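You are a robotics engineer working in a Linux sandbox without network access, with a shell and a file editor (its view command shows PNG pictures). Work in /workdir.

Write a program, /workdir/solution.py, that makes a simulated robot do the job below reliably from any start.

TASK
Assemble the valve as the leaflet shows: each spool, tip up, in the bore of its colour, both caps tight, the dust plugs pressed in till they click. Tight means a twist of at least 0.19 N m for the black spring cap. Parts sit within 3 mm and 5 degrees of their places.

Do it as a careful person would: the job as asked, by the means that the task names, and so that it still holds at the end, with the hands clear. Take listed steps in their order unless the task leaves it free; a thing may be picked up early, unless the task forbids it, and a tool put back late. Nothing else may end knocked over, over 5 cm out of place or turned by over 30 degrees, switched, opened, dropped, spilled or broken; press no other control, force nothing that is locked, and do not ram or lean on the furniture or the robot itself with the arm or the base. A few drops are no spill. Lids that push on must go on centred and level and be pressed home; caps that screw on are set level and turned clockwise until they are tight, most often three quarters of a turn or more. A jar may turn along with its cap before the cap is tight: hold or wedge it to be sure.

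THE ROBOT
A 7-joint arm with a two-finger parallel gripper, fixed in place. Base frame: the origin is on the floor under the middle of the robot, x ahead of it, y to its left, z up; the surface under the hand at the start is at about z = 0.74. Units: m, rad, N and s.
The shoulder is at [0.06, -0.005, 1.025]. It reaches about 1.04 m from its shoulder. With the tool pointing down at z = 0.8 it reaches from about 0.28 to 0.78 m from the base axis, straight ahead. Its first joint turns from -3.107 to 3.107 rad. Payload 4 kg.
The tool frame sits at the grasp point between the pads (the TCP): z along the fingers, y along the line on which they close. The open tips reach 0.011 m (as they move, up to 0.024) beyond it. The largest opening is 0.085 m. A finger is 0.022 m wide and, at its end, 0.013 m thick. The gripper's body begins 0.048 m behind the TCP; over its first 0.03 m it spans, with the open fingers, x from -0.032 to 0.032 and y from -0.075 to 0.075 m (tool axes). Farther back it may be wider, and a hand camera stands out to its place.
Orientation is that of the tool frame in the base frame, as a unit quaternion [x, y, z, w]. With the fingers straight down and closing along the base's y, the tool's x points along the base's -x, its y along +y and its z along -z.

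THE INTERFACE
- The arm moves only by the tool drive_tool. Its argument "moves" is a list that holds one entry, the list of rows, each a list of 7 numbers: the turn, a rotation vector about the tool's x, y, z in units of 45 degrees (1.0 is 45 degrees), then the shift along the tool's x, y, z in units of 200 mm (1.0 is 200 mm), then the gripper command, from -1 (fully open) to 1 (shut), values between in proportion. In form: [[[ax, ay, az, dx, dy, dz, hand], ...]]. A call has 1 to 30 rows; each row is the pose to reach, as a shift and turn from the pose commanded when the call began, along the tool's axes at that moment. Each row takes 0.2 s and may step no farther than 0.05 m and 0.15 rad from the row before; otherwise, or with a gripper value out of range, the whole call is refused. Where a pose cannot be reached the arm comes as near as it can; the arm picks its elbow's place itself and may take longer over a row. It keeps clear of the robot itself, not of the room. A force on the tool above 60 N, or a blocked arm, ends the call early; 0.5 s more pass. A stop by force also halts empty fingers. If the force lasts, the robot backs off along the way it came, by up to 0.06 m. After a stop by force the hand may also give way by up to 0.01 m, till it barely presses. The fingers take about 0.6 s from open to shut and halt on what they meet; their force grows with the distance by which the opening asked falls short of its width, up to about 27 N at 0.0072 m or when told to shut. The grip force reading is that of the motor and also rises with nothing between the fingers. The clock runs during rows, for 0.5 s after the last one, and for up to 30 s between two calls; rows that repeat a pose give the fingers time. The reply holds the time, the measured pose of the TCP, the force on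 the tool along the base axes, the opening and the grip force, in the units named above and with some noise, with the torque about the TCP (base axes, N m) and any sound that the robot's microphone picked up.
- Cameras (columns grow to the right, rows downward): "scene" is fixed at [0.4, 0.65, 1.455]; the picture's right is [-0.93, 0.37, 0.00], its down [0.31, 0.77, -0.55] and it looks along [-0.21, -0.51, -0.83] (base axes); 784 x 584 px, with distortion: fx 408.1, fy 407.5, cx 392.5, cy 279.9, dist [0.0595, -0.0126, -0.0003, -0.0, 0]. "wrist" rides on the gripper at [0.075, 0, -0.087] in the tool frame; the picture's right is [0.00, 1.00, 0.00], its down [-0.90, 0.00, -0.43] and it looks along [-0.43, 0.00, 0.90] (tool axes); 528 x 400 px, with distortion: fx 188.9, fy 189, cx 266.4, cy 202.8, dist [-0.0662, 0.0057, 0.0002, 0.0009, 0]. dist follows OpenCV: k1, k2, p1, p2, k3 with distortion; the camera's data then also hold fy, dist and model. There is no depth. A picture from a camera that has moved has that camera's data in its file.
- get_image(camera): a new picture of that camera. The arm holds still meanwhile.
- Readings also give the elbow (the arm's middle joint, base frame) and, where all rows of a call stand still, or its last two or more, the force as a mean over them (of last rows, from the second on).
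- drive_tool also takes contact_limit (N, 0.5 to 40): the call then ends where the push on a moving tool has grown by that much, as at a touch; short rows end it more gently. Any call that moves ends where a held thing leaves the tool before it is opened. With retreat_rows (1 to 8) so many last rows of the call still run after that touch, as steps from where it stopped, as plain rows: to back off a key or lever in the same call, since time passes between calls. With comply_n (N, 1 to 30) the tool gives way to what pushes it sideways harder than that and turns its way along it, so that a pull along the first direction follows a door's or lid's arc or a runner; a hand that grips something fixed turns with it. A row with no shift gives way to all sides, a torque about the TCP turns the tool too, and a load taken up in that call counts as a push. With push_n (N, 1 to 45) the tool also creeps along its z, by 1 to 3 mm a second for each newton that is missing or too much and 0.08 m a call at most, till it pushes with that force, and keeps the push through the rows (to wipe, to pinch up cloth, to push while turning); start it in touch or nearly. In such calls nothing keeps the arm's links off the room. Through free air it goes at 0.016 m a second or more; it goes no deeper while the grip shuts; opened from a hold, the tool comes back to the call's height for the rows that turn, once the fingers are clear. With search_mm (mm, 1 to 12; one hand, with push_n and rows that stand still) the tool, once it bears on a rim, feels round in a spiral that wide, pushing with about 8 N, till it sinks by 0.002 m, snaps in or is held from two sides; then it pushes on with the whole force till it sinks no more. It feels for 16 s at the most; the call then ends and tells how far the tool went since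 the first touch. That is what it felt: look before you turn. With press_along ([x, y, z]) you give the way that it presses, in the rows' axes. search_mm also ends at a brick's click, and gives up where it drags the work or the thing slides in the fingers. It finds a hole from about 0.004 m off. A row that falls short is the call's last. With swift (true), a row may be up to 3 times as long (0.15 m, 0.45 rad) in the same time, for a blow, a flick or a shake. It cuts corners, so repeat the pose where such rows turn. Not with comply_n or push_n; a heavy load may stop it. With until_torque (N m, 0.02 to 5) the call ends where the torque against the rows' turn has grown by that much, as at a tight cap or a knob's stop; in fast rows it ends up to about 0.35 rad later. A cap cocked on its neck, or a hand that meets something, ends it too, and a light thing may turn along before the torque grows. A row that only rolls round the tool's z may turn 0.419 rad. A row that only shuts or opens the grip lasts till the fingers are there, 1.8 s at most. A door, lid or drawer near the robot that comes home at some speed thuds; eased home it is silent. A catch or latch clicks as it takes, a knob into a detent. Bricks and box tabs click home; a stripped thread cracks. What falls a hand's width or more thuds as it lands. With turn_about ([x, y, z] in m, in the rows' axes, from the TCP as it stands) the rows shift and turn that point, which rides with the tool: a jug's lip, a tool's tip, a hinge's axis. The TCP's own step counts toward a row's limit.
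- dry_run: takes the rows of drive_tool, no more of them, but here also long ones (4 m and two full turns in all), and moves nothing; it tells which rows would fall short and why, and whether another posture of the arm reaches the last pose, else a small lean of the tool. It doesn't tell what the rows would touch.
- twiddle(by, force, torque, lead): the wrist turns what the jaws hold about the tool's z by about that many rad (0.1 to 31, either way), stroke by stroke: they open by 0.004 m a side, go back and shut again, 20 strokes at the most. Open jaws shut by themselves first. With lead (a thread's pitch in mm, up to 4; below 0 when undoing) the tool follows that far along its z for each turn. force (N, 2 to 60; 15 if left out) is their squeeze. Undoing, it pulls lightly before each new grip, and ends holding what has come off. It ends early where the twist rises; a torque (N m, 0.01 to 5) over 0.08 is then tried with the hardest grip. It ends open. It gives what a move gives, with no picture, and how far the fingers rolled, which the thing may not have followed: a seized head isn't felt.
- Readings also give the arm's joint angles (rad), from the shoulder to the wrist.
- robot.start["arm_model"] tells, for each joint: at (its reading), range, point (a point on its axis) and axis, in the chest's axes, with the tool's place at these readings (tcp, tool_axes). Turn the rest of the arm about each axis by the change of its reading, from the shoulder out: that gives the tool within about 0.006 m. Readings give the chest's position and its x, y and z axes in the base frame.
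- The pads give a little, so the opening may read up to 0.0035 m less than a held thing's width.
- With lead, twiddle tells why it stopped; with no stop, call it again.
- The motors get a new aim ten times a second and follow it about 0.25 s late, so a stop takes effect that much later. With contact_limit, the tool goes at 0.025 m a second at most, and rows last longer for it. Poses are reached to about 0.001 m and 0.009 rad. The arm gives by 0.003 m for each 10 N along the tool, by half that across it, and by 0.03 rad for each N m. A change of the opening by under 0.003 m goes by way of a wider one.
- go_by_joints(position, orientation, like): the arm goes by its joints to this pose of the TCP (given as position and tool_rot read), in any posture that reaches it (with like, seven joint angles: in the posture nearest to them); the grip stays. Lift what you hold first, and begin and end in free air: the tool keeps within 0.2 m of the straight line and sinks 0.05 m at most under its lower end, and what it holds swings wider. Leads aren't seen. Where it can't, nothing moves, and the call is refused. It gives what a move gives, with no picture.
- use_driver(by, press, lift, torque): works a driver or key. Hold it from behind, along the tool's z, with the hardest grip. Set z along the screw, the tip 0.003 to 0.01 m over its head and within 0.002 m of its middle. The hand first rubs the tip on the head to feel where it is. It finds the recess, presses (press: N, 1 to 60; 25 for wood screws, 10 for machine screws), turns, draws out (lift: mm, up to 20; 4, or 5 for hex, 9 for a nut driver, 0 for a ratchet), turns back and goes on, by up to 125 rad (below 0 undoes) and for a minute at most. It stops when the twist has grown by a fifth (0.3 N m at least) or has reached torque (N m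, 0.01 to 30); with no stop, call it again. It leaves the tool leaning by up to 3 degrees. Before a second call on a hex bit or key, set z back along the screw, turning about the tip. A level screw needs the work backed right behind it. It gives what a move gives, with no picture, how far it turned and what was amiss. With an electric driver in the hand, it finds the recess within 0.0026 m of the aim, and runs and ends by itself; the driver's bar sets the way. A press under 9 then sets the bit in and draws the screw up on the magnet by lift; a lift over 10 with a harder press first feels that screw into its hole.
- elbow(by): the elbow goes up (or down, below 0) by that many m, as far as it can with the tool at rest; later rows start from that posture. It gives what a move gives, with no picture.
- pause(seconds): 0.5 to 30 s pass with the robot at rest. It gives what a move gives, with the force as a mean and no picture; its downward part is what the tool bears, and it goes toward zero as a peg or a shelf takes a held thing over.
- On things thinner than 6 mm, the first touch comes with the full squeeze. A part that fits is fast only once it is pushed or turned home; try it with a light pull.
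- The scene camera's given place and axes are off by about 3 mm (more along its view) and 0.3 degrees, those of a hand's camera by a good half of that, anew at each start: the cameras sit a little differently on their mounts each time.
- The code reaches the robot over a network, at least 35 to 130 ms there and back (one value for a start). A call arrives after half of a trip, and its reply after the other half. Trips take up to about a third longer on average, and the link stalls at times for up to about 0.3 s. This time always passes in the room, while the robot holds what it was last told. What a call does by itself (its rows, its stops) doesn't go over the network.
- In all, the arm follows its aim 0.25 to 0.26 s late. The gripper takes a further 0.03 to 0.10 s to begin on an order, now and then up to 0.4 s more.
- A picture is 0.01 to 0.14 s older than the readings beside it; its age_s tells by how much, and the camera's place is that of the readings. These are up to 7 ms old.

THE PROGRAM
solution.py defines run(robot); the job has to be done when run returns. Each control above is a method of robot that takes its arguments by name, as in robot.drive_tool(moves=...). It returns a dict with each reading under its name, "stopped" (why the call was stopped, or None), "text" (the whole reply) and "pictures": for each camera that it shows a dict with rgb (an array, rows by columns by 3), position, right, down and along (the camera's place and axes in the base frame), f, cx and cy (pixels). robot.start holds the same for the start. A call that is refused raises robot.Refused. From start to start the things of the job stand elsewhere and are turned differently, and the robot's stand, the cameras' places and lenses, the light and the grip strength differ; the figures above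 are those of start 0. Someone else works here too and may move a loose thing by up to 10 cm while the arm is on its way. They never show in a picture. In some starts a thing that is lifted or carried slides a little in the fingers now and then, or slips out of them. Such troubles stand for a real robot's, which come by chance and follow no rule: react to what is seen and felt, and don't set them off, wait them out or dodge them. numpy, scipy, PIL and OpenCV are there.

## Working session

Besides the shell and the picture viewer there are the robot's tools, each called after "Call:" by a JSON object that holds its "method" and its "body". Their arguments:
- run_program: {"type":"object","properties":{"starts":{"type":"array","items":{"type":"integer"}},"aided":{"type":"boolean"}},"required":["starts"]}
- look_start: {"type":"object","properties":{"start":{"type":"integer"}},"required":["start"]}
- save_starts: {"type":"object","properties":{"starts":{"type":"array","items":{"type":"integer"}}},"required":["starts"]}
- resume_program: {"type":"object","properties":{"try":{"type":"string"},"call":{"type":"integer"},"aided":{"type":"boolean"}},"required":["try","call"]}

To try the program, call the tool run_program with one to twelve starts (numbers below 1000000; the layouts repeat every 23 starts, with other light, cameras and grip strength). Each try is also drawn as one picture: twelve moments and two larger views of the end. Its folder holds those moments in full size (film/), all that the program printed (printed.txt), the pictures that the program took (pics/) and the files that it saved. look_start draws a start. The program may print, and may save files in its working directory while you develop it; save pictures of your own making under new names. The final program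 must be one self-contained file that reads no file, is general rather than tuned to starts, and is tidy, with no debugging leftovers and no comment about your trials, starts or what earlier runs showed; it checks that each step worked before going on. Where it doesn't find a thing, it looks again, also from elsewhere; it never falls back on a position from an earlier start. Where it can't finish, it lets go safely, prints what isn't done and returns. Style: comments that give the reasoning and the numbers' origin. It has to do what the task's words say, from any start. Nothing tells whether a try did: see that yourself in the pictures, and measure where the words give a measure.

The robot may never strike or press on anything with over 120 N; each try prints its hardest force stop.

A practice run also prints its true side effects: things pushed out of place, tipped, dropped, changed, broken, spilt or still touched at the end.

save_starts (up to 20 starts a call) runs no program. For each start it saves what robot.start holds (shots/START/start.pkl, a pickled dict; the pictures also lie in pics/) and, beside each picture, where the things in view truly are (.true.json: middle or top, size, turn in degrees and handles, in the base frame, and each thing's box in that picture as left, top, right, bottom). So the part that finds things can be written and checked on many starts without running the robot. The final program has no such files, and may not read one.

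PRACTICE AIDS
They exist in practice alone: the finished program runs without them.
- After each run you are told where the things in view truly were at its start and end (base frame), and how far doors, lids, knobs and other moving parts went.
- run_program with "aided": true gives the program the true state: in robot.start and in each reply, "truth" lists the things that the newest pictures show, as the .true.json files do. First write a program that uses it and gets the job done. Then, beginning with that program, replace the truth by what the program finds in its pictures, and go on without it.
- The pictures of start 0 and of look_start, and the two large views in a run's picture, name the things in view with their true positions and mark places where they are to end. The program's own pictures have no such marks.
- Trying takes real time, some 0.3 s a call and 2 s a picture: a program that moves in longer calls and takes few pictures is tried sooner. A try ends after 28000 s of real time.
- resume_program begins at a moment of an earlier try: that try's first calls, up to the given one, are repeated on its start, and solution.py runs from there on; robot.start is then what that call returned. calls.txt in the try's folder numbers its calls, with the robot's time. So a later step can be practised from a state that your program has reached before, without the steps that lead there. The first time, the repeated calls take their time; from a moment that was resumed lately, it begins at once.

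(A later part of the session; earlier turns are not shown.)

```bash
cd /workdir && cat src/30_fit.py src/40_valve.py
```

```text
# ---------------------------------------------------------------------------- outlines

CIRCLE = np.array([[np.cos(a), np.sin(a), 0] for a in np.linspace(0, 2 * np.pi, 48, endpoint=False)])
EDGE_NOISE = 0.6                    # px; three times an edge's scatter, as neighbours err alike


def turned(*profile):
    """Points on the circles of a profile, given as (height, radius) in mm."""
    return np.concatenate([CIRCLE * radius + UP * height for height, radius in profile]) / 1000


class Kind:
    """A sort of thing: its colour, its size in mm, and convex pieces that make up its outline."""

    def __init__(self, name, colour, size, pieces=None, hole=()):
        self.name, self.colour, self.hole = name, colour, hole
        self.half = np.array(size) / 2000
        self.radius, self.height = self.half[0], 2 * self.half[2]
        self.round = pieces is not None
        corners = np.array(np.meshgrid(np.linspace(-1, 1, 9), [-1, 1], [0, 2])).reshape(3, -1).T
        self.pieces = pieces or [corners * self.half]
        self.coloured = np.concatenate(self.pieces)[:, 2].mean()        # the height of its colour's middle


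# Profiles are measured from close pictures, from the foot up.  A spool counts as its coloured tip.
SPOOLS = {colour: Kind(f"{colour} spool", colour, (22, 22, 100), [turned((91.2, 11), (99.5, 11))])
          for colour in BORES}
SPOOL_LANDS = Kind("spool body", None, (22, 22, 100),
                   [turned((low, 11), (high, 11)) for low, high in ((0, 12), (30, 46), (54, 91))])
RING = Kind("wiper ring", "orange", (31, 31, 9),
            [turned((0.3, 14.8), (1, 15.6), (8, 15.6), (8.7, 14.8))],
            hole=(turned((1, 11.2)), turned((8, 11.2))))
SPRING = Kind("spring", "green", (29, 29, 30),
              [turned((0.8, 13.3), (1.8, 14.3), (28.2, 14.3), (29.2, 13.3))])
CAP = Kind("spring cap", "black", (44, 44, 55), [turned((0, 21.7), (52.5, 21.7), (55, 19.2))])
PLUG = Kind("dust plug", "red", (21, 21, 25),
            [turned((0.7, 6), (8.5, 6)), turned((8.5, 10.5), (10.7, 10.5)), turned((10.7, 8), (24.7, 8))])
PALLET = Kind("pallet", "black", (150, 70, 35))
RACK = Kind("rack", "black", (150, 50, 18))


class Part:
    """A thing at a place: the middle of its foot, and axes whose z runs from foot to top."""

    def __init__(self, kind, foot, axes=np.eye(3)):
        self.kind, self.foot, self.axes = kind, np.array(foot, float), axes
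        self.axis = axes[:, 2]
        self.middle = self.at(kind.height / 2)
        self.match = 0.0            # share of the outline in sight that lay on edges of its colour
        self.seen = 0.0             # how much outline was in sight, in whole outlines

    def at(self, height):
        return self.foot + height * self.axis

    def upright(self):
        return self.axis[2] > 0.9

    def lying(self):
        return abs(self.axis[2]) <= 0.9

    def bottom(self):
        """The height of a round part's lowest point."""
        return self.middle[2] - self.kind.half[2] * abs(self.axis[2]) - self.kind.radius * np.hypot(*self.axis[:2])

    def box(self):
        return Box(self.middle, self.axes, self.kind.half, self.kind.round)

    def raised(self, lift):
        return Part(self.kind, self.foot + lift * UP, self.axes)

    def flipped(self):
        other = Part(self.kind, self.at(self.kind.height), self.axes * [1, -1, -1])
        other.match, other.seen = self.match, self.seen
        return other

    def carried(self, origin, axes):
        """The part, known in the frame (origin, axes), in the frame in which these are given."""
        return Part(self.kind, origin + axes @ self.foot, axes @ self.axes)

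    def relative_to(self, origin, axes):
        return self.carried(-axes.T @ origin, axes.T)


def contour(view, points):
    """The outline of the points' hull: places on it, their pixels, and outward normals."""
    pixels = view.project(points)
    corners = cv2.convexHull(pixels.astype(np.float32), returnPoints=False)[:, 0]
    loop = np.append(corners, corners[0])
    along = np.append(0, np.cumsum(np.linalg.norm(np.diff(pixels[loop], axis=0), axis=1)))
    marks = np.linspace(0, along[-1], int(np.clip(along[-1] / 1.5, 16, 120)), endpoint=False)
    places = np.stack([np.interp(marks, along, column) for column in points[loop].T], axis=1)
    pixels = view.project(places)
    tangents = np.roll(pixels, -1, axis=0) - np.roll(pixels, 1, axis=0) + 1e-9
    normals = unit(tangents[:, ::-1] * [1, -1])
    outward = np.sign(np.sum(normals * (pixels - pixels.mean(axis=0))))
    return places, pixels, normals * outward


def depth_in(outline, pixels):
    """How many px each pixel lies inside a contour."""
    _, border, normals = outline
    return np.min(np.sum(border * normals, axis=1) - pixels @ normals.T, axis=1)


def silhouette(view, part):
    """Places on a part's outline in a view and their normals, which point away from the part."""
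    pieces, openings = ([contour(view, part.foot + points @ part.axes.T) for points in shapes]
                        for shapes in (part.kind.pieces, part.kind.hole))
    places, normals = [], []
    for piece in pieces:
        free = np.all([depth_in(other, piece[1]) < 0.1 for other in pieces], axis=0)
        places.append(piece[0][free])
        normals.append(piece[2][free])
    # One looks through a hole where its upper and its lower opening overlap.
    for opening, other in zip(openings, openings[::-1]):
        free = depth_in(other, opening[1]) > 0
        places.append(opening[0][free])
        normals.append(-opening[2][free])
    return np.concatenate(places), np.concatenate(normals)


def adjust(misfit, values, spread):
    """One robust least-squares step on values whose prior is 0 +- spread.

    `misfit` gives px; edges that are far off (other things' edges) lose their weight.
    """
    start = misfit(values)
    slopes = np.stack([(misfit(values + 1e-5 * step) - start) / 1e-5
                       for step in np.eye(len(values))], axis=1)
    change = np.zeros(len(values))
    for tolerance in (4, 2, 1, 0.7, 0.5, 0.5, 0.5):
        weights = 1 / (1 + ((start + slopes @ change) / tolerance) ** 2) / EDGE_NOISE ** 2
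        weighted = slopes.T * weights
        change = -np.linalg.solve(weighted @ slopes + np.diag(spread ** -2.0),
                                  weighted @ start + values / spread ** 2)
    return values + change


def fit_part(views, guess, spread, blockers=(), frame=np.eye(3), pivot=None, windows=(5, 3, 2)):
    """Lay a part's outline on the edges in the views.

    `spread` tells how far the guess may be off: three shifts along the axes of `frame` and three
    turns about them through `pivot`.  The outline may also swell by a fraction of a pixel.
    """
    pivot = guess.middle if pivot is None else pivot
    spread = np.append(np.maximum(spread, 1e-6), 0.3)
    values = np.zeros(7)

    def posed(values):
        spin = turn(frame @ values[3:6])
        return guess.carried(pivot - spin @ pivot + frame @ values[:3], spin)

    def misfit(values):
        part = posed(values)
        return values[6] + np.concatenate([
            np.sum((view.project(part.foot + local @ part.axes.T) - edges) * normals, axis=1)
            for view, local, normals, edges in found])

    views = [view for view in views if view.frames(guess.at(0.9 * guess.kind.height), -20)]
    for window in windows:
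        part, found, seen, count = posed(values), [], 0.0, 0
        for view in views:
            places, normals = silhouette(view, part)
            clear = view.shows(places, blockers, part.kind.colour)
            seen, count = seen + clear.mean(), count + clear.sum()
            pixels = view.project(places)
            edges = pixels + view.edges(pixels, normals, part.kind.colour, window)[:, None] * normals
            good = clear & np.isfinite(edges[:, 0])
            found.append((view, (places[good] - part.foot) @ part.axes, normals[good], edges[good]))
        if sum(len(entry[1]) for entry in found) < 6:
            part.seen = seen
            return part
        values = adjust(misfit, values, spread)
    part = posed(values)
    part.match, part.seen = np.sum(np.abs(misfit(values)) < 0.8) / count, seen
    return part


def fit_lying_spool(views, guess, spread, blockers, frame, **options):
    """The tip tells where a lying spool is; the faint edges of its bright body, which way it points."""
    reach = guess.kind.coloured
    tip = fit_part(views, guess, spread, blockers, frame, guess.at(reach), **options)
    if tip.match < 0.3:
        return tip
    body = max((fit_part(views, Part(SPOOL_LANDS, tip.at(reach) - reach * axes[:, 2], axes),
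                         [0.0003, 0.0003, 0, 0, spread[4], 0.05], blockers, frame, tip.at(reach), windows=(3, 2))
                for axes in (turn(yaw * UP) @ tip.axes for yaw in (0, -0.07, 0.07, -0.14, 0.14))),
               key=lambda fit: fit.match)
    spool = Part(guess.kind, body.foot, body.axes)
    spool.match, spool.seen = (tip.match + body.match) / 2, tip.seen
    return spool


def right_way_round(views, cap, blockers):
    """A cap's outline is alike from both ends, but its mouth is pitch black and its top dark grey."""
    votes = 0
    for view, (end, sense) in product(views, ((cap.foot, -1), (cap.at(CAP.height), 1))):
        spots = end + 0.010 * CIRCLE @ cap.axes.T
        if sense * cap.axis @ unit(view.origin - end) > 0.3 and view.shows(spots, blockers).all():
            votes += sense * np.sign(np.median(sample(view.hsv[..., 2], view.project(spots))) - 0.1)
    return cap if votes >= 0 else cap.flipped()


# ---------------------------------------------------------------------------- the valve

class Valve:
    """Where the valve stands.  `side` is 1 if the ports lie right of the line blue to yellow."""

    def __init__(self, middle, yaw, side=1):
        self.middle, self.yaw, self.side = at_height(middle, 0.0), yaw, side
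        self.axes = turn(yaw * UP) * [1, side, 1]

    def place(self, u, v, z):
        return self.middle + np.stack(np.broadcast_arrays(u, v, z), axis=-1) @ self.axes.T

    def local(self, points):
        return (points - self.middle) @ self.axes

    def boxes(self):
        """The body and its two feet with their bolts."""
        return [span_box(low, high, self.middle, self.axes) for low, high in (
            ((-0.075, -0.079, TABLE_Z), (0.075, 0.031, VALVE_TOP)),
            ((-0.099, -0.062, TABLE_Z), (0.099, 0.015, TABLE_Z + 0.014)))]


def peaks(score, least, spacing):
    """Indices of the local maxima over `least`, the best first."""
    top = (score == cv2.dilate(score, np.ones((spacing, spacing)))) & (score > least)
    return [tuple(index) for index in np.argwhere(top)[np.argsort(-score[top])]]


def spot_valve(view):
    """(score, valve) for the best pair of a blue and a yellow ring at the valve's height."""
    grid = np.stack(np.broadcast_arrays(*np.ogrid[-0.3:1.0:0.002, -0.9:0.9:0.002], VALVE_TOP), axis=-1)
    red, green, blue = cv2.split(view.rgb)
    yellowness = ((red + green) / 2 - blue) / (view.rgb.mean(axis=2) + 0.15)
    radius = np.hypot(*np.mgrid[-18:19, -18:19]) * 0.002
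    paint = np.abs(radius - np.mean(PAINT_RADII)) < 0.0022
    beside = np.abs(np.abs(radius - 0.0255) - 0.0065) < 0.002
    score = cv2.filter2D(sample(yellowness, view.project(grid)), -1,
                         paint / paint.sum() - beside / beside.sum())
    best = (0.0, None)
    for first in peaks(-score, 0.03, 9)[:15]:
        for second in peaks(score, 0.03, 9)[:15]:
            span, both = grid[second] - grid[first], min(-score[first], score[second])
            if abs(np.linalg.norm(span) - 0.080) < 0.006 and both > best[0]:
                best = (both, Valve(grid[first] + span / 2, np.arctan2(span[1], span[0])))
    return best


def fit_valve(views, guess, mount, spread, covers=(), windows=(5, 3, 2, 2)):
    """Fit the valve's place and the hand camera's mount together to the rings and ports.

    `spread` is the doubt in the mount's six values and in the valve's x, y and yaw; views from
    several places and headings tell the two apart.  `covers` are parts that may hide marks.
    Returns the valve, the mount and the share of the marks in sight that lay on edges.
    """
    marks = [((*BORES[colour], PAINT_TOP), radius, colour, outward)
             for colour in BORES for radius, outward in zip(PAINT_RADII, (-1, 1))]
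    marks += [((*port, VALVE_TOP), PORT_RADIUS, None, 1) for port in PORTS]
    bulks = [guess.place(*bore, VALVE_TOP) + turned((0, 19), (10, 17)) for bore in BORES.values()]
    bulks += [part.at(np.array([[[0]], [[part.kind.height]]])) + part.kind.radius * CIRCLE @ part.axes.T
              for part in covers]
    values = np.zeros(9)

    def posed(values):
        for view in views:
            view.remount(mount + values[:6])
        return Valve(guess.middle + [*values[6:8], 0], guess.yaw + values[8], guess.side)

    def misfit(values):
        valve = posed(values)
        return np.concatenate([np.sum((view.project(valve.place(*local.T)) - edges) * normals, axis=1)
                               for view, local, normals, edges in found])

    for window in windows:
        valve, found, count = posed(values), [], 0
        for view in views:
            hidden = [contour(view, bulk.reshape(-1, 3)) for bulk in bulks]
            for centre, radius, colour, outward in marks:
                places, pixels, normals = contour(view, valve.place(*centre) + radius * CIRCLE)
                clear = view.shows(places) & np.all([depth_in(h, pixels) < -1 for h in hidden], axis=0)
                offsets = view.edges(pixels, outward * normals, colour, window)
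                good = clear & np.isfinite(offsets) & (colour is not None or window < 3)
                count += clear.sum()
                found.append((view, valve.local(places[good]), normals[good],
                              (pixels + outward * offsets[:, None] * normals)[good]))
        values = adjust(misfit, values, np.maximum(spread, 1e-6))
    match = np.sum(np.abs(misfit(values)) < 0.8) / max(count, 1)
    return posed(values), mount + values[:6], match
```

```bash
cd /workdir && cat src/45_bench.py src/50_arm.py
```

```text
# ---------------------------------------------------------------------------- the bench

CELL = 0.003                        # of the plan on which things are searched for
STOCK = {SPOOLS["blue"]: 1, SPOOLS["yellow"]: 1, PALLET: 1, RACK: 1, RING: 2, SPRING: 2, PLUG: 3, CAP: 2}
SPOOL_SINK = 0.022                  # a spool stands this deep in its pallet
LEAFLET = (0.420, 0.193, 0.265)     # its width, and how far back and up its top edge lies

# For each kind, the height of its foot when it meets what it goes into or over and when it is
# home, and the push that it takes: a spool rubs in its bore with up to 7 N, a plug snaps at 5 N.
Seat = namedtuple("Seat", "rim home push")
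SEATS = {**{kind: Seat(BOSS_TOP, 0.761, 15) for kind in SPOOLS.values()},
         RING: Seat(0.861, BOSS_TOP, 5), SPRING: Seat(0.861, 0.844, 5),
         CAP: Seat(0.874, 0.831, 5), PLUG: Seat(VALVE_TOP, 0.8165, 12)}


def stencil(reach, yaw=0.0):
    """Coordinates of a square patch of the plan, in a frame turned by `yaw`."""
    u, v = np.mgrid[-int(reach / CELL):int(reach / CELL) + 1, -int(reach / CELL):int(reach / CELL) + 1] * CELL
    return u * np.cos(yaw) + v * np.sin(yaw), v * np.cos(yaw) - u * np.sin(yaw)


def mean_over(plan, patch):
    return cv2.filter2D(plan, -1, patch / patch.sum(), borderType=cv2.BORDER_CONSTANT)


def mosaic(views, images, points, blockers, colour=None):
    """The mean of the images at each point over the views that show it, and where any does."""
    values = np.array([sample(image, view.project(points)) for view, image in zip(views, images)])
    clear, lit = np.zeros(values.shape, bool), values.any(axis=0)
    clear[:, lit] = [view.shows(points[lit], blockers, colour) for view in views]
    return np.sum(values * clear, axis=0) / clear.sum(axis=0).clip(1), clear.any(axis=0)


class Bench:
    """What stands where on the table, as far as the pictures have shown."""

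    def __init__(self, valve):
        self.valve = valve
        self.grid = valve.place(*np.ogrid[-0.6:0.6:CELL, -0.3:0.4:CELL], 0.0)
        self.leaflet = []           # its box, if it stands near enough to be seen
        self.inland = None          # how far the plan shows nothing but table round each place
        self.table = None           # the part of the plan that the table covers
        self.loose = []
        self.fitted = []

    def fixtures(self):
        return self.valve.boxes() + self.leaflet

    def obstacles(self, *but):
        necks = [Box(self.valve.place(*bore, VALVE_TOP), np.eye(3),
                     np.array([0.017, 0.017, BOSS_TOP - VALVE_TOP]), True) for bore in BORES.values()]
        return self.fixtures() + necks + [part.box() for part in self.loose + self.fitted
                                          if part not in but]

    def ground(self, points):
        """Height of the level surface under each point."""
        height = np.full(points.shape[:-1], TABLE_Z)
        for box in self.valve.boxes() + [part.box() for part in self.loose if not part.kind.round]:
            over = np.all(np.abs((points - box.centre) @ box.axes)[..., :2] < box.half[:2], axis=-1)
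            height[over] = np.maximum(height[over], box.centre[2] + box.half[2])
        return height

    def missing(self, kind):
        return STOCK[kind] - sum(part.kind is kind for part in self.loose + self.fitted)

    def free_spots(self):
        """Places with 4 cm of bare table round them, and how far each is from anything."""
        spots = self.grid[::7, ::7][self.inland[::7, ::7] > 0.04] + (TABLE_Z + 0.01) * UP
        clearances = np.min([box_distance(box, spots) for box in self.obstacles()], axis=0)
        return spots[clearances > 0.06], clearances[clearances > 0.06]

    def chart(self, views):
        """Find the bare table and the leaflet's foot: paper and floor are bluer than the table."""
        points, blockers = self.grid + TABLE_Z * UP, self.valve.boxes()
        blueness, known = mosaic(views, [(view.rgb[..., 2] - view.rgb[..., 0]) / (view.hsv[..., 2] + 0.05)
                                         for view in views], points, blockers)
        blueness -= np.median(blueness[known])
        bare = known & (np.abs(blueness) < 0.05)
        self.inland = cv2.distanceTransform(bare.astype(np.uint8), cv2.DIST_L2, 5) * CELL
        table = cv2.fillConvexPoly(np.zeros(bare.shape, np.uint8),
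                                   cv2.convexHull(cv2.findNonZero((self.inland > 0.02).astype(np.uint8))), 1)
        self.table = cv2.distanceTransform(1 - table, cv2.DIST_L2, 5) * CELL < 0.02
        paper, best = (ramp(blueness, 0.06, 0.06) * known).astype(np.float32), 0.15
        behind = self.valve.local(self.grid)[..., 1] > 0.04
        for yaw in np.radians(np.arange(-24, 25, 1.5)):
            u, v = stencil(0.215, yaw)
            strip = (np.abs(u) < LEAFLET[0] / 2) & (np.abs(v) < 0.010)
            score = behind * (mean_over(2 * paper - known, strip & (v > 0))
                              - mean_over(paper, strip & (v < 0)))
            if score.max() > best:
                best, foot = score.max(), points[np.unravel_index(score.argmax(), score.shape)]
                slope = turn([-np.arctan2(*LEAFLET[1:]), 0, 0])
                self.leaflet = [span_box((-0.22, -0.005, 0), (0.22, 0.12, np.hypot(*LEAFLET[1:])),
                                         foot, self.valve.axes @ turn(yaw * UP) @ slope)]

    def candidates(self, views, kind):
        """Places where a patch of the kind's colour and size stands out, the best first."""
        spools = [part.foot for part in self.loose if part.kind.colour in BORES and part.upright()]
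        if kind is PALLET and len(spools) == 2 and abs(apart(*spools) - 0.070) < 0.005:
            return [(np.mean(spools, axis=0), np.arctan2(*(spools[1] - spools[0])[1::-1]))]
        near = np.any([np.linalg.norm((self.grid - view.origin)[..., :2], axis=-1)
                       < 1.8 * (view.origin[2] - TABLE_Z) for view in views], axis=0) & self.table
        ground = self.ground(self.grid) if kind.round else np.full(near.shape, TABLE_Z)
        # Tall parts are sought by their tops, standing or lying: a cap's side mirrors the table.
        levels = [ground + kind.height / 2]
        if kind is CAP or kind.colour in BORES:
            levels = [ground + CAP.height if kind is CAP else np.full(near.shape, TABLE_Z + 0.105),
                      ground + kind.radius]
        blockers = self.fixtures() + [part.box() for part in self.loose + self.fitted
                                      if kind.colour in (part.kind.colour, "black")]
        found = []
        for level in levels:
            points, plan = self.grid + level[..., None] * UP, np.zeros(near.shape, np.float32)
            plan[near] = mosaic(views, [view.tint(kind.colour) for view in views], points[near],
                                blockers, kind.colour)[0]
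            for yaw in [0] if kind.round else np.radians(np.arange(0, 180, 6)):
                u, v = stencil(kind.radius + 0.025, yaw)
                out = np.hypot(u, v) - kind.radius if kind.round else \
                    np.maximum(np.abs(u) - kind.half[0], np.abs(v) - kind.half[1])
                score = mean_over(plan, out < -0.001) - mean_over(plan, (out > 0.005) & (out < 0.02))
                found += [(score[index], points[index], self.valve.yaw + self.valve.side * yaw)
                          for index in peaks(score, 0.12, 7)[:8]]
        return [entry[1:] for entry in sorted(found, key=lambda entry: -entry[0])[:8]]

    def refit(self, views, part, shift=0.005, lift=0.0, **options):
        """Fit a thing near its given place.  With `lift` it may also rest higher or, lying, aslant."""
        stands = part.kind.round and abs(part.axis[2]) > 0.9
        frame = np.eye(3) if stands or not part.kind.round else \
            turn(np.arctan2(part.axis[1], part.axis[0]) * UP)
        tilt = 0.25 if lift and not stands else 0
        others = [other.box() for other in self.loose + self.fitted
                  if other.kind is not part.kind or apart(other.middle, part.middle) > part.kind.radius]
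        if stands and part.foot[2] > TABLE_Z + 0.01:
            others = [box for box in others if box.round]
        fixtures = self.fixtures() if part.middle[2] < VALVE_TOP or part.kind.colour != "black" else []
        fit = fit_lying_spool if part.kind.colour in BORES and not stands else fit_part
        part = fit(views, part, [shift, shift, lift, 0, tilt, 0 if stands else 0.3],
                   fixtures + others, frame, **options)
        return right_way_round(views, part, fixtures + others) if part.kind is CAP else part

    def postures(self, kind, place):
        """Ways in which a round part may rest so that its colour shows at a place."""
        ground, spool = float(self.ground(place)), kind.colour in BORES
        high = place[2] > TABLE_Z + 0.1
        seats = [self.valve.place(*seat, SEATS[kind].home) for seat in (PORTS if kind is PLUG else BORES.values())]
        if spool and high and any(part.kind is PALLET and apart(part.foot, place) < 0.05 for part in self.loose):
            yield Part(kind, at_height(place, TABLE_Z + PALLET.height - SPOOL_SINK))
        if not spool or high and ground < VALVE_TOP:
            yield Part(kind, at_height(place, ground))
        yield from (Part(kind, seat) for seat in seats if apart(seat, place) < 0.025)
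        # Next to a bore, a spool's colour is the painted ring's.
        if kind is RING or spool and (high or min(apart(seat, place) for seat in seats) < 0.04):
            return
        if kind is PLUG:
            yield Part(kind, at_height(place, ground)).flipped()
        for azimuth in np.radians(np.arange(0, 360 if spool or kind is PLUG else 180, 30)):
            # A lying plug rests on its flange and its head.
            axes = turn(azimuth * UP) @ turn([0, np.radians(95 if kind is PLUG else 90), 0])
            yield Part(kind, at_height(place, ground + kind.radius) - axes[:, 2] * kind.coloured, axes)

    def sticks_in_something(self, part):
        """Whether a lying part's axis runs into the valve, the leaflet or a holder, as none can."""
        spine = part.at(np.linspace(0, part.kind.height, 9)[:, None])
        solids = self.fixtures() + [other.box() for other in self.loose if not other.kind.round]
        return part.lying() and min(box_distance(box, spine).min() for box in solids) < -0.004

    def identify(self, views, kind, place, yaw=0.0):
        """The pose that best explains the patch at a place; a rarer one must fit clearly better."""
        wide = (8, 5, 3, 2)
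        if not kind.round:
            return self.refit(views, Part(kind, at_height(place, TABLE_Z), turn(yaw * UP)), 0.01, windows=wide)
        best = Part(kind, place)
        for guess in self.postures(kind, place):
            fits = [self.refit(views, guess, 0.01, windows=wide if guess.upright() else wide[1:])]
            if len(views) > 1 and (guess.upright() or fits[0].match > 0.3):
                # It may rest on something small, which only several views can tell.
                raised = self.refit(views, guess if guess.upright() else fits[0], 0.01, 0.01, windows=wide)
                raised.match -= 0.05
                fits += [raised] * int(raised.middle[2] > guess.middle[2] + 0.004)
            for part in fits:
                if part.seen > 0.4 and part.match > best.match + (0.08 if best.upright() else 0) \
                        and not self.sticks_in_something(part):
                    best = part
            if best.match > 0.85 and best.upright():
                break
        return best

    def examine(self, view, part):
        """A part that is about to be taken, as a close view shows it; None if it is gone."""
        now = self.refit([view], part, 0.004)
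        if now.match < 0.8:
            other = self.identify([view], part.kind, part.at(part.kind.coloured))
            now = other if other.match > now.match + 0.1 else now
        self.loose.remove(part)
        if now.match < 0.25 and now.seen > 0.3:
            return None
        self.loose.append(now if now.match > 0.5 and now.seen > 0.3 else part)
        return self.loose[-1]

    def search(self, views):
        """Look in the views for whatever has no known place."""
        for kind in STOCK:
            if self.missing(kind) <= 0:
                continue
            tried, found = [], []
            for place, yaw in self.candidates(views, kind):
                if all(apart(place, other) > 0.012 or abs(place[2] - other[2]) > 0.02 for other in tried):
                    part = self.identify(views, kind, place, yaw)
                    tried.append(place)
                    if part.match > 0.55 and part.seen > 0.4:
                        found.append(part)
                        tried.append(part.at(kind.coloured))
                if sum(part.match > 0.75 and part.seen > 0.9 for part in found) >= self.missing(kind):
                    break
            for part in sorted(found, key=lambda part: -part.match * min(part.seen, 1)):
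                if self.missing(kind) > 0 and all(
                        other.kind is not kind or apart(other.middle, part.middle) > kind.radius
                        for other in self.loose + self.fitted):
                    self.loose.append(part)

    def update(self, views, but=None):
        """Follow what the views show: keep what stands where it stood, and seek the rest."""
        for part in [part for part in self.loose if part is not but]:
            now = self.refit(views, part, 0.003, windows=(4, 2))
            if now.seen > 0.5 and now.match < 0.35:
                self.loose.remove(part)
            elif now.seen > 0.3 and now.match > 0.5 and any(
                    apart(view.origin, part.middle) < 0.2 for view in views):
                self.loose[self.loose.index(part)] = now
        self.search(views)


# ---------------------------------------------------------------------------- the arm

SIDE_GIVE = 0.00015                 # m for each N across the tool, from the robot's description


class Trouble(Exception):
    """A step didn't work; the text says what was seen or felt."""


class Arm:
    """Turns goals in the base frame into rows, and keeps track of the commanded pose."""

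    def __init__(self, robot):
        self.robot = robot
        self.reply = robot.start
        self.offset = np.zeros(3)   # by which the readings differ from the camera's places
        self.aim, self.aim_axes = self.pose()
        self.opening = FULL_OPENING
        self.gripped = None         # the width of what the fingers hold
        self.heard = ""

    def pose(self):
        return (np.array(self.reply["position"], float) - self.offset,
                Rotation.from_quat(self.reply["tool_rot"]).as_matrix())

    def force(self):
        return np.array(self.reply.get("mean force", self.reply["wrist_force"]), float)

    def take_over(self, reply):
        """Go on from where a call left the tool that didn't end on its aim."""
        self.reply = reply
        self.aim, self.aim_axes = self.pose()

    def drive(self, poses, **options):
        """Run through poses (point, axes), one row each.  True if the tool got to the last."""
        command = float(np.clip(1 - 2 * self.opening / FULL_OPENING, -1, 1))
        for first in range(0, len(poses), 30):
            batch = poses[first:first + 30]
            rows = [[*(turn_between(self.aim_axes, axes) / (np.pi / 4)).tolist(),
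                     *(self.aim_axes.T @ (point - self.aim) / 0.2).tolist(), command]
                    for point, axes in batch]
            self.reply = self.robot.drive_tool(moves=[rows], **options)
            self.heard += str(self.reply.get("heard", ""))
            stop, point, goal = self.reply["stopped"] or "", self.pose()[0], batch[-1][0]
            # The arm strays by up to 4 mm; more than that means the aim is no longer known.
            arrived = not stop and np.linalg.norm(point - goal) < 0.012
            if "row's line" in stop:
                way = unit(goal - self.aim + 1e-9)
                self.aim = self.aim + way * ((point - self.aim) @ way)
            elif arrived:
                self.aim, self.aim_axes = batch[-1]
                if np.linalg.norm(point - goal) > 0.004:
                    self.aim = point
            else:
                self.take_over(self.reply)
            if self.gripped and ("left the tool" in stop or self.reply["grip_width"] < self.gripped / 2):
                self.gripped = None
                raise Trouble("it slipped out of the fingers")
            if not arrived:
                return False
        return True

    def line(self, point, axes=None, step=0.03, rest=0, **options):
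        """Go straight to a pose in rows of `step`, then stand still for `rest` rows."""
        axes = self.aim_axes if axes is None else axes
        shift, spin = point - self.aim, turn_between(self.aim_axes, axes)
        count = int(np.ceil(max(np.linalg.norm(shift) / step, np.linalg.norm(spin) / 0.12, 0.5)))
        poses = [(self.aim + shift * t, self.aim_axes @ turn(spin * t))
                 for t in np.arange(1, count + 1) / count]
        return self.drive(poses + poses[-1:] * rest, **options)

    def plumb(self, point, step=0.01, rest=0, **options):
        """Go up or down to a place, keeping over it as far as the arm's length allows."""
        count = int(np.ceil(abs(point[2] - self.aim[2]) / step + 1e-6))
        poses = [(within_reach(at_height(point, z), self.aim_axes), self.aim_axes)
                 for z in np.linspace(self.aim[2], point[2], count + 1)[1:]]
        return self.drive(poses + poses[-1:] * rest, **options)

    def travel(self, point, heading, lean, height):
        """Rise to `height`, cross over to the pose, come down on it and let the arm settle.

        The heading is blended as the last joint's angle, so that joint never meets its end.
        Start and end are eased, which spares a held part and lets the arm settle sooner.
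        """
        start = self.aim
        start_heading, start_lean = heading_and_lean(self.aim_axes)
        joint = self.reply["joint angles"][6]
        start_swing = joint + wrap(swing(start, start_heading) - joint)
        corners = np.array([
            [*start, start_swing, start_lean],
            [*start[:2], max(start[2], height), start_swing, start_lean],
            [*point[:2], max(point[2], height), swing(point, heading), lean],
            [*point, swing(point, heading), lean]])
        # Rows may be 0.05 m and 0.15 rad long; the bearing's own change takes up the rest.
        rows = np.max(np.abs(np.diff(corners, axis=0)) / [0.026, 0.026, 0.026, 0.11, 0.07], axis=1)
        marks = np.concatenate([[0], np.cumsum(np.ceil(rows - 0.05).clip(1e-6))])
        times = np.unique(np.concatenate([np.arange(1, marks[-1]), [0.3, marks[-1] - 0.3]]).clip(0))
        poses, last = [], (self.aim, self.aim_axes)
        for t in [*times, marks[-1]]:
            *place, spin, tilt = [np.interp(t, marks, column) for column in corners.T]
            axes = tool_axes(bearing(place) + SWING_MIDDLE + spin, tilt)
            place = within_reach(np.array(place), axes)
            shift, twist = place - last[0], turn_between(last[1], axes)
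            count = int(max(np.linalg.norm(shift) / 0.048, np.linalg.norm(twist) / 0.145)) + 1
            poses += [(last[0] + shift * k / count, last[1] @ turn(twist * k / count))
                      for k in range(1, count + 1)]
            last = (place, axes)
        if not self.drive(poses + poses[-1:] * 3):
            raise Trouble(f"the arm didn't get there ({self.reply['stopped'] or 'out of reach'})")

    def set_opening(self, opening):
        """Open or shut the fingers on the spot; the call lasts till they are there."""
        self.opening, self.gripped = opening, None
        self.drive([(self.aim, self.aim_axes)])
        return self.reply["grip_width"]

    def centre(self, point, lever=np.zeros(3), axes=None, tolerance=0.0006, tries=3):
        """Bring a point that rides on the tool, `lever` from the TCP, to `point`.

        The joints stick and slip by up to a millimetre.  The readings show what is left, and it
        is put down to the aim, so that the next moves keep the correction.
        """
        axes = self.aim_axes if axes is None else axes
        goal = point - axes @ lever
        self.line(goal, axes, step=0.006, rest=1)
        for _ in range(tries):
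            tcp, axes = self.pose()
            miss = point - tcp - axes @ lever
            if np.hypot(*miss[:2]) < tolerance and abs(miss[2]) < 0.001:
                break
            self.aim = self.aim - 0.8 * miss
            self.line(goal, rest=1)

    def feel_down(self, force):
        """Let the arm feel round for a hole under the held part and push the part in."""
        self.drive([(self.aim, self.aim_axes)] * 5, push_n=force, search_mm=3,
                   press_along=(self.aim_axes.T @ -UP).tolist())
        self.aim = self.pose()[0]

    def ease(self):
        """Give way to what pushes the hand aside."""
        self.line(self.aim, rest=3)
        self.line(self.aim + SIDE_GIVE * at_height(self.force(), 0.0), rest=1)
```

```bash
cd /workdir && cat src/60_plan.py
```

```text
# ---------------------------------------------------------------------------- grips

# How the pads take each kind: its width there; the heights over its foot at which the tips may
# end, the best first; and how far from its foot it is taken when it lies.  The heights leave room
# for the seat: a spool sinks 74 mm into its bore, and a plug's tips stay over its flange.  A lying
# part is taken so that its foot, not a pad, meets the table when it is stood up.
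Hold = namedtuple("Hold", "width heights station")
HOLDS = {**{kind: Hold(0.022, [0.077], 0.062) for kind in SPOOLS.values()},
         RING: Hold(0.031, [0.002, 0.0045], 0.018), SPRING: Hold(0.029, [0.005, 0.017], 0.021),
         CAP: Hold(0.044, [0.026, 0.036], 0.034), PLUG: Hold(0.016, [0.012, 0.016], 0.024)}
PAD_HALF_WIDTH = 0.011
LEANS = np.radians([0, -2.5, 2.5, -7, 7, -14, 14, -21, 21, -28, 28, -35, 35])
# A part is turned by a quarter when it is taken leaning one way and set down leaning the other.
TURNING_LEANS = np.radians([-50, -45, -41, 41, 45, 50])
MOST_LEAN = np.radians(56)
SWINGS = np.linspace(-SWING_LIMIT, SWING_LIMIT, 37)

Grip = namedtuple("Grip", "point heading lean opening room")


@lru_cache(maxsize=None)
def hand_skin(opening):
    """Points on the hand's boxes, 4 mm apart on the pads and 10 mm or more elsewhere."""
    points = []
    for index, box in enumerate(hand_boxes(opening)):
        counts = np.ceil(2 * box.half / (0.004 if index < 2 else 0.010)).clip(1, 10).astype(int) + 1
        grid = np.stack(np.meshgrid(*(np.linspace(-1, 1, n) for n in counts)), axis=-1).reshape(-1, 3)
        points.append(box.centre + grid[np.abs(grid).max(axis=1) == 1] * box.half)
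    return np.concatenate(points)


def room_for_hand(point, axes, opening, obstacles):
    """The least distance from the hand to anything.

    Everything here is widest at its foot, so the way straight down to a pose has no less room.
    """
    skin = hand_skin(round(opening, 3))
    points = point + skin @ axes.T
    room = points[skin[:, 2] < -0.02, 2].min() - TABLE_Z
    for box in obstacles:
        if box_distance(box, point) < 0.3:
            room = min(room, box_distance(box, points).min())
    return room


def reachable(point, axes):
    """Whether the arm, elbow up, gets to a pose with every joint well inside its range."""
    wrist = wrist_at(point, axes)
    span = np.linalg.norm(wrist)
    if span > WRIST_REACH or np.hypot(*wrist[:2]) < WRIST_NEAREST:
        return False
    hinge = unit(np.cross(UP, wrist))
    droop = np.arccos((span ** 2 + FOREARM ** 2 - UPPER_ARM ** 2) / (2 * span * FOREARM))
    forearm = turn(droop * hinge) @ wrist / span
    bend, pivot = np.arccos(forearm @ axes[:, 2]), unit(np.cross(forearm, axes[:, 2]) + 1e-9)
    # A nearly straight wrist spins its joints; 2.1 rad is its limit; the last joint needs a margin.
    return 0.3 < bend < 1.95 and pivot @ hinge > -0.2 and -pivot @ axes[:, 1] > np.cos(np.radians(150))


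def roomiest(choices, obstacles):
    """Of (cost, point, heading, lean, opening), the cheapest once want of room is priced in."""
    best, least = None, np.inf
    for cost, point, heading, lean, opening in sorted(choices, key=lambda choice: choice[0]):
        if cost >= least:
            break
        axes = tool_axes(heading, lean)
        # The hand must be able to rise over the pose, and is steadier with the arm not stretched.
        stretch = np.linalg.norm(wrist_at(point + 0.05 * UP, axes)) - WRIST_REACH
        cost += 50 * max(stretch + 0.012, 0)
        if cost < least and stretch < 0.002 and reachable(point, axes) \
                and abs(swing(point, heading)) < SWING_LIMIT + 0.3:
            room = room_for_hand(point, axes, opening, obstacles)
            # Room counts up to 8 mm, and far more below the 2.5 mm that the arm may stray.
            cost += 150 * max(0.008 - room, 0) + 1500 * max(0.0025 - room, 0)
            if cost < least:
                best, least = Grip(point, heading, lean, opening, room), cost
    return best


def upright_lean(axis):
    """The lean of the hand at which a part stands upright whose axis is given in the tool's frame."""
    return np.arctan2(-axis[0], -axis[2])


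def setting_down(axis):
    """The hand's lean that sets a held part down best, and the quarter turns it then lacks."""
    options = [(abs(quarters), wrap(upright_lean(axis) - quarters * np.pi / 2)) for quarters in (0, 1, -1, 2)]
    return next((lean, quarters) for quarters, lean in options if abs(lean) < MOST_LEAN)


def plan_grip(part, obstacles, failed):
    """How to take a part: fingers down if it stands and there is room and reach, else leaning.

    A heading with which the fingers have `failed` twice at this place isn't tried again.
    """
    width, heights, station = HOLDS[part.kind]
    base, leans = part.foot, LEANS
    headings = bearing(part.foot) + SWING_MIDDLE + SWINGS
    if not part.upright():
        leans, width = np.append(LEANS, TURNING_LEANS), 2 * part.kind.radius
        base, heights = part.at(part.kind.height), [max(part.kind.height - 0.016, 0.002)]
    if part.lying():
        base, heights = part.at(station) - part.kind.radius * UP, [max(part.kind.radius - 0.013, 0.002)]
        headings = np.arctan2(part.axis[1], part.axis[0]) + np.array([0, np.pi])
    failed = [grip.heading for grip in failed if apart(grip.point, base) < 0.025]
    headings = [heading for heading in headings if np.sum(np.abs(np.sin(heading - np.array(failed))) < 0.4) < 2]
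    choices = []
    for lean, heading, (rank, height), offset, gap in product(
            leans, headings, enumerate(heights), (0, -0.005, 0.005), (0.008, 0.003)):
        if lean and offset:
            continue
        axes = tool_axes(heading, lean)
        cost = (4 * abs(lean) if part.upright() else abs(lean) + 4 * setting_down(part.axis @ axes)[1]) \
            + 0.15 * abs(swing(base, heading)) + 0.8 * rank + 0.5 * (gap < 0.005) + 0.9 * bool(offset)
        # A leaning pad meets the part near its lower corner, so that it still covers some height.
        offset += 0.75 * PAD_HALF_WIDTH * np.sin(2 * lean)
        rise = height + (PAD_HALF_WIDTH - abs(offset)) * abs(np.sin(lean))
        point = base + rise * UP - axes @ [offset, 0, tip_reach(width)]
        choices.append((cost, point, heading, lean, min(width + 2 * gap, FULL_OPENING)))
    return roomiest(choices, obstacles)


def plan_placing(held, foot, obstacles):
    """How to hold the hand so that a held part, known in the tool's frame, stands at `foot`."""
    lean, choices = upright_lean(held.axis), []
    for spin in SWINGS:
        heading = bearing(foot) + SWING_MIDDLE + spin
        choices.append((0.15 * abs(spin), foot - tool_axes(heading, lean) @ held.foot, heading, lean,
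                        HOLDS[held.kind].width + 0.010))
    return roomiest(choices, obstacles)


def plan_parking(held, bench, near):
    """How to set a held part down on free table, as upright as its grip allows."""
    lean, quarters = setting_down(held.axis)
    spots, clearances = bench.free_spots()
    choices = []
    for spot, clearance in zip(spots, clearances):
        # 0.5 m from the shoulder the hand can lean both ways; 0.1 m of clearance lets it.
        cost = 2 * apart(spot, near) + 6 * abs(apart(spot, SHOULDER) - 0.5) + 40 * max(0.1 - clearance, 0)
        for spin in SWINGS[::2]:
            heading = bearing(spot) + SWING_MIDDLE + spin
            axes = tool_axes(heading, lean)
            part = held.carried(np.zeros(3), axes)
            point = at_height(spot - part.middle, TABLE_Z - part.bottom())
            # What is still to be turned must lie so that the hand can lean over its top end.
            later = tool_axes(heading, -np.pi / 4 * np.sign(part.axis[:2] @ [np.cos(heading), np.sin(heading)]))
            if quarters == 0 or reachable(point, later):
                choices.append((cost + 0.15 * abs(spin), point, heading, lean,
                                min(2 * held.kind.radius + 0.012, FULL_OPENING)))
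    return roomiest(choices, bench.obstacles())


def plan_sweep(part, bench):
    """Where to set the shut fingers, and how to move them, to push a hemmed-in part toward free table."""
    obstacles, spots = bench.obstacles(part), bench.free_spots()[0]
    skin = part.foot + np.concatenate([part.kind.radius * CIRCLE[::4] + height * UP for height in
                                       np.linspace(0, part.kind.height, 6)]) @ part.axes.T
    lengths = np.arange(0.0, 0.17, 0.02)
    best, least = None, np.inf
    for way in CIRCLE[::2]:
        rooms = [min(box_distance(box, skin + length * way).min() for box in obstacles) for length in lengths]
        free = lengths[np.minimum.accumulate(rooms) > min(rooms[0], 0) - 0.002]
        # The shut tips are 13 mm thick from their middle, and come down 6 mm behind the part.
        back = next(back for back in np.arange(0.02, 0.1, 0.002)
                    if box_distance(part.box(), part.middle - back * way) > 0.019)
        for lean, quarter in product((0, -0.25, 0.25, -0.5, 0.5), range(4)):
            heading = np.arctan2(way[1], way[0]) + quarter * np.pi / 2
            axes = tool_axes(heading, lean)
            point = at_height(part.middle - back * way, part.bottom() + 0.003 + PAD_HALF_WIDTH * abs(lean)) \
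                - tip_reach(0.0) * axes[:, 2]
            for length in free:
                place = point + (length + 0.006 * (length > 0)) * way
                if abs(swing(place, heading)) > SWING_LIMIT or not reachable(place, axes) or \
                        room_for_hand(place, axes, 0.0, obstacles + [part.box()] * int(length == 0)) < 0.002:
                    break
                cost = min(apart(spot, part.middle + length * way) for spot in spots) \
                    + 0.2 * length + 0.02 * abs(lean)
                if length and cost < least:
                    best, least = (point, heading, lean, place), cost
    return best
```

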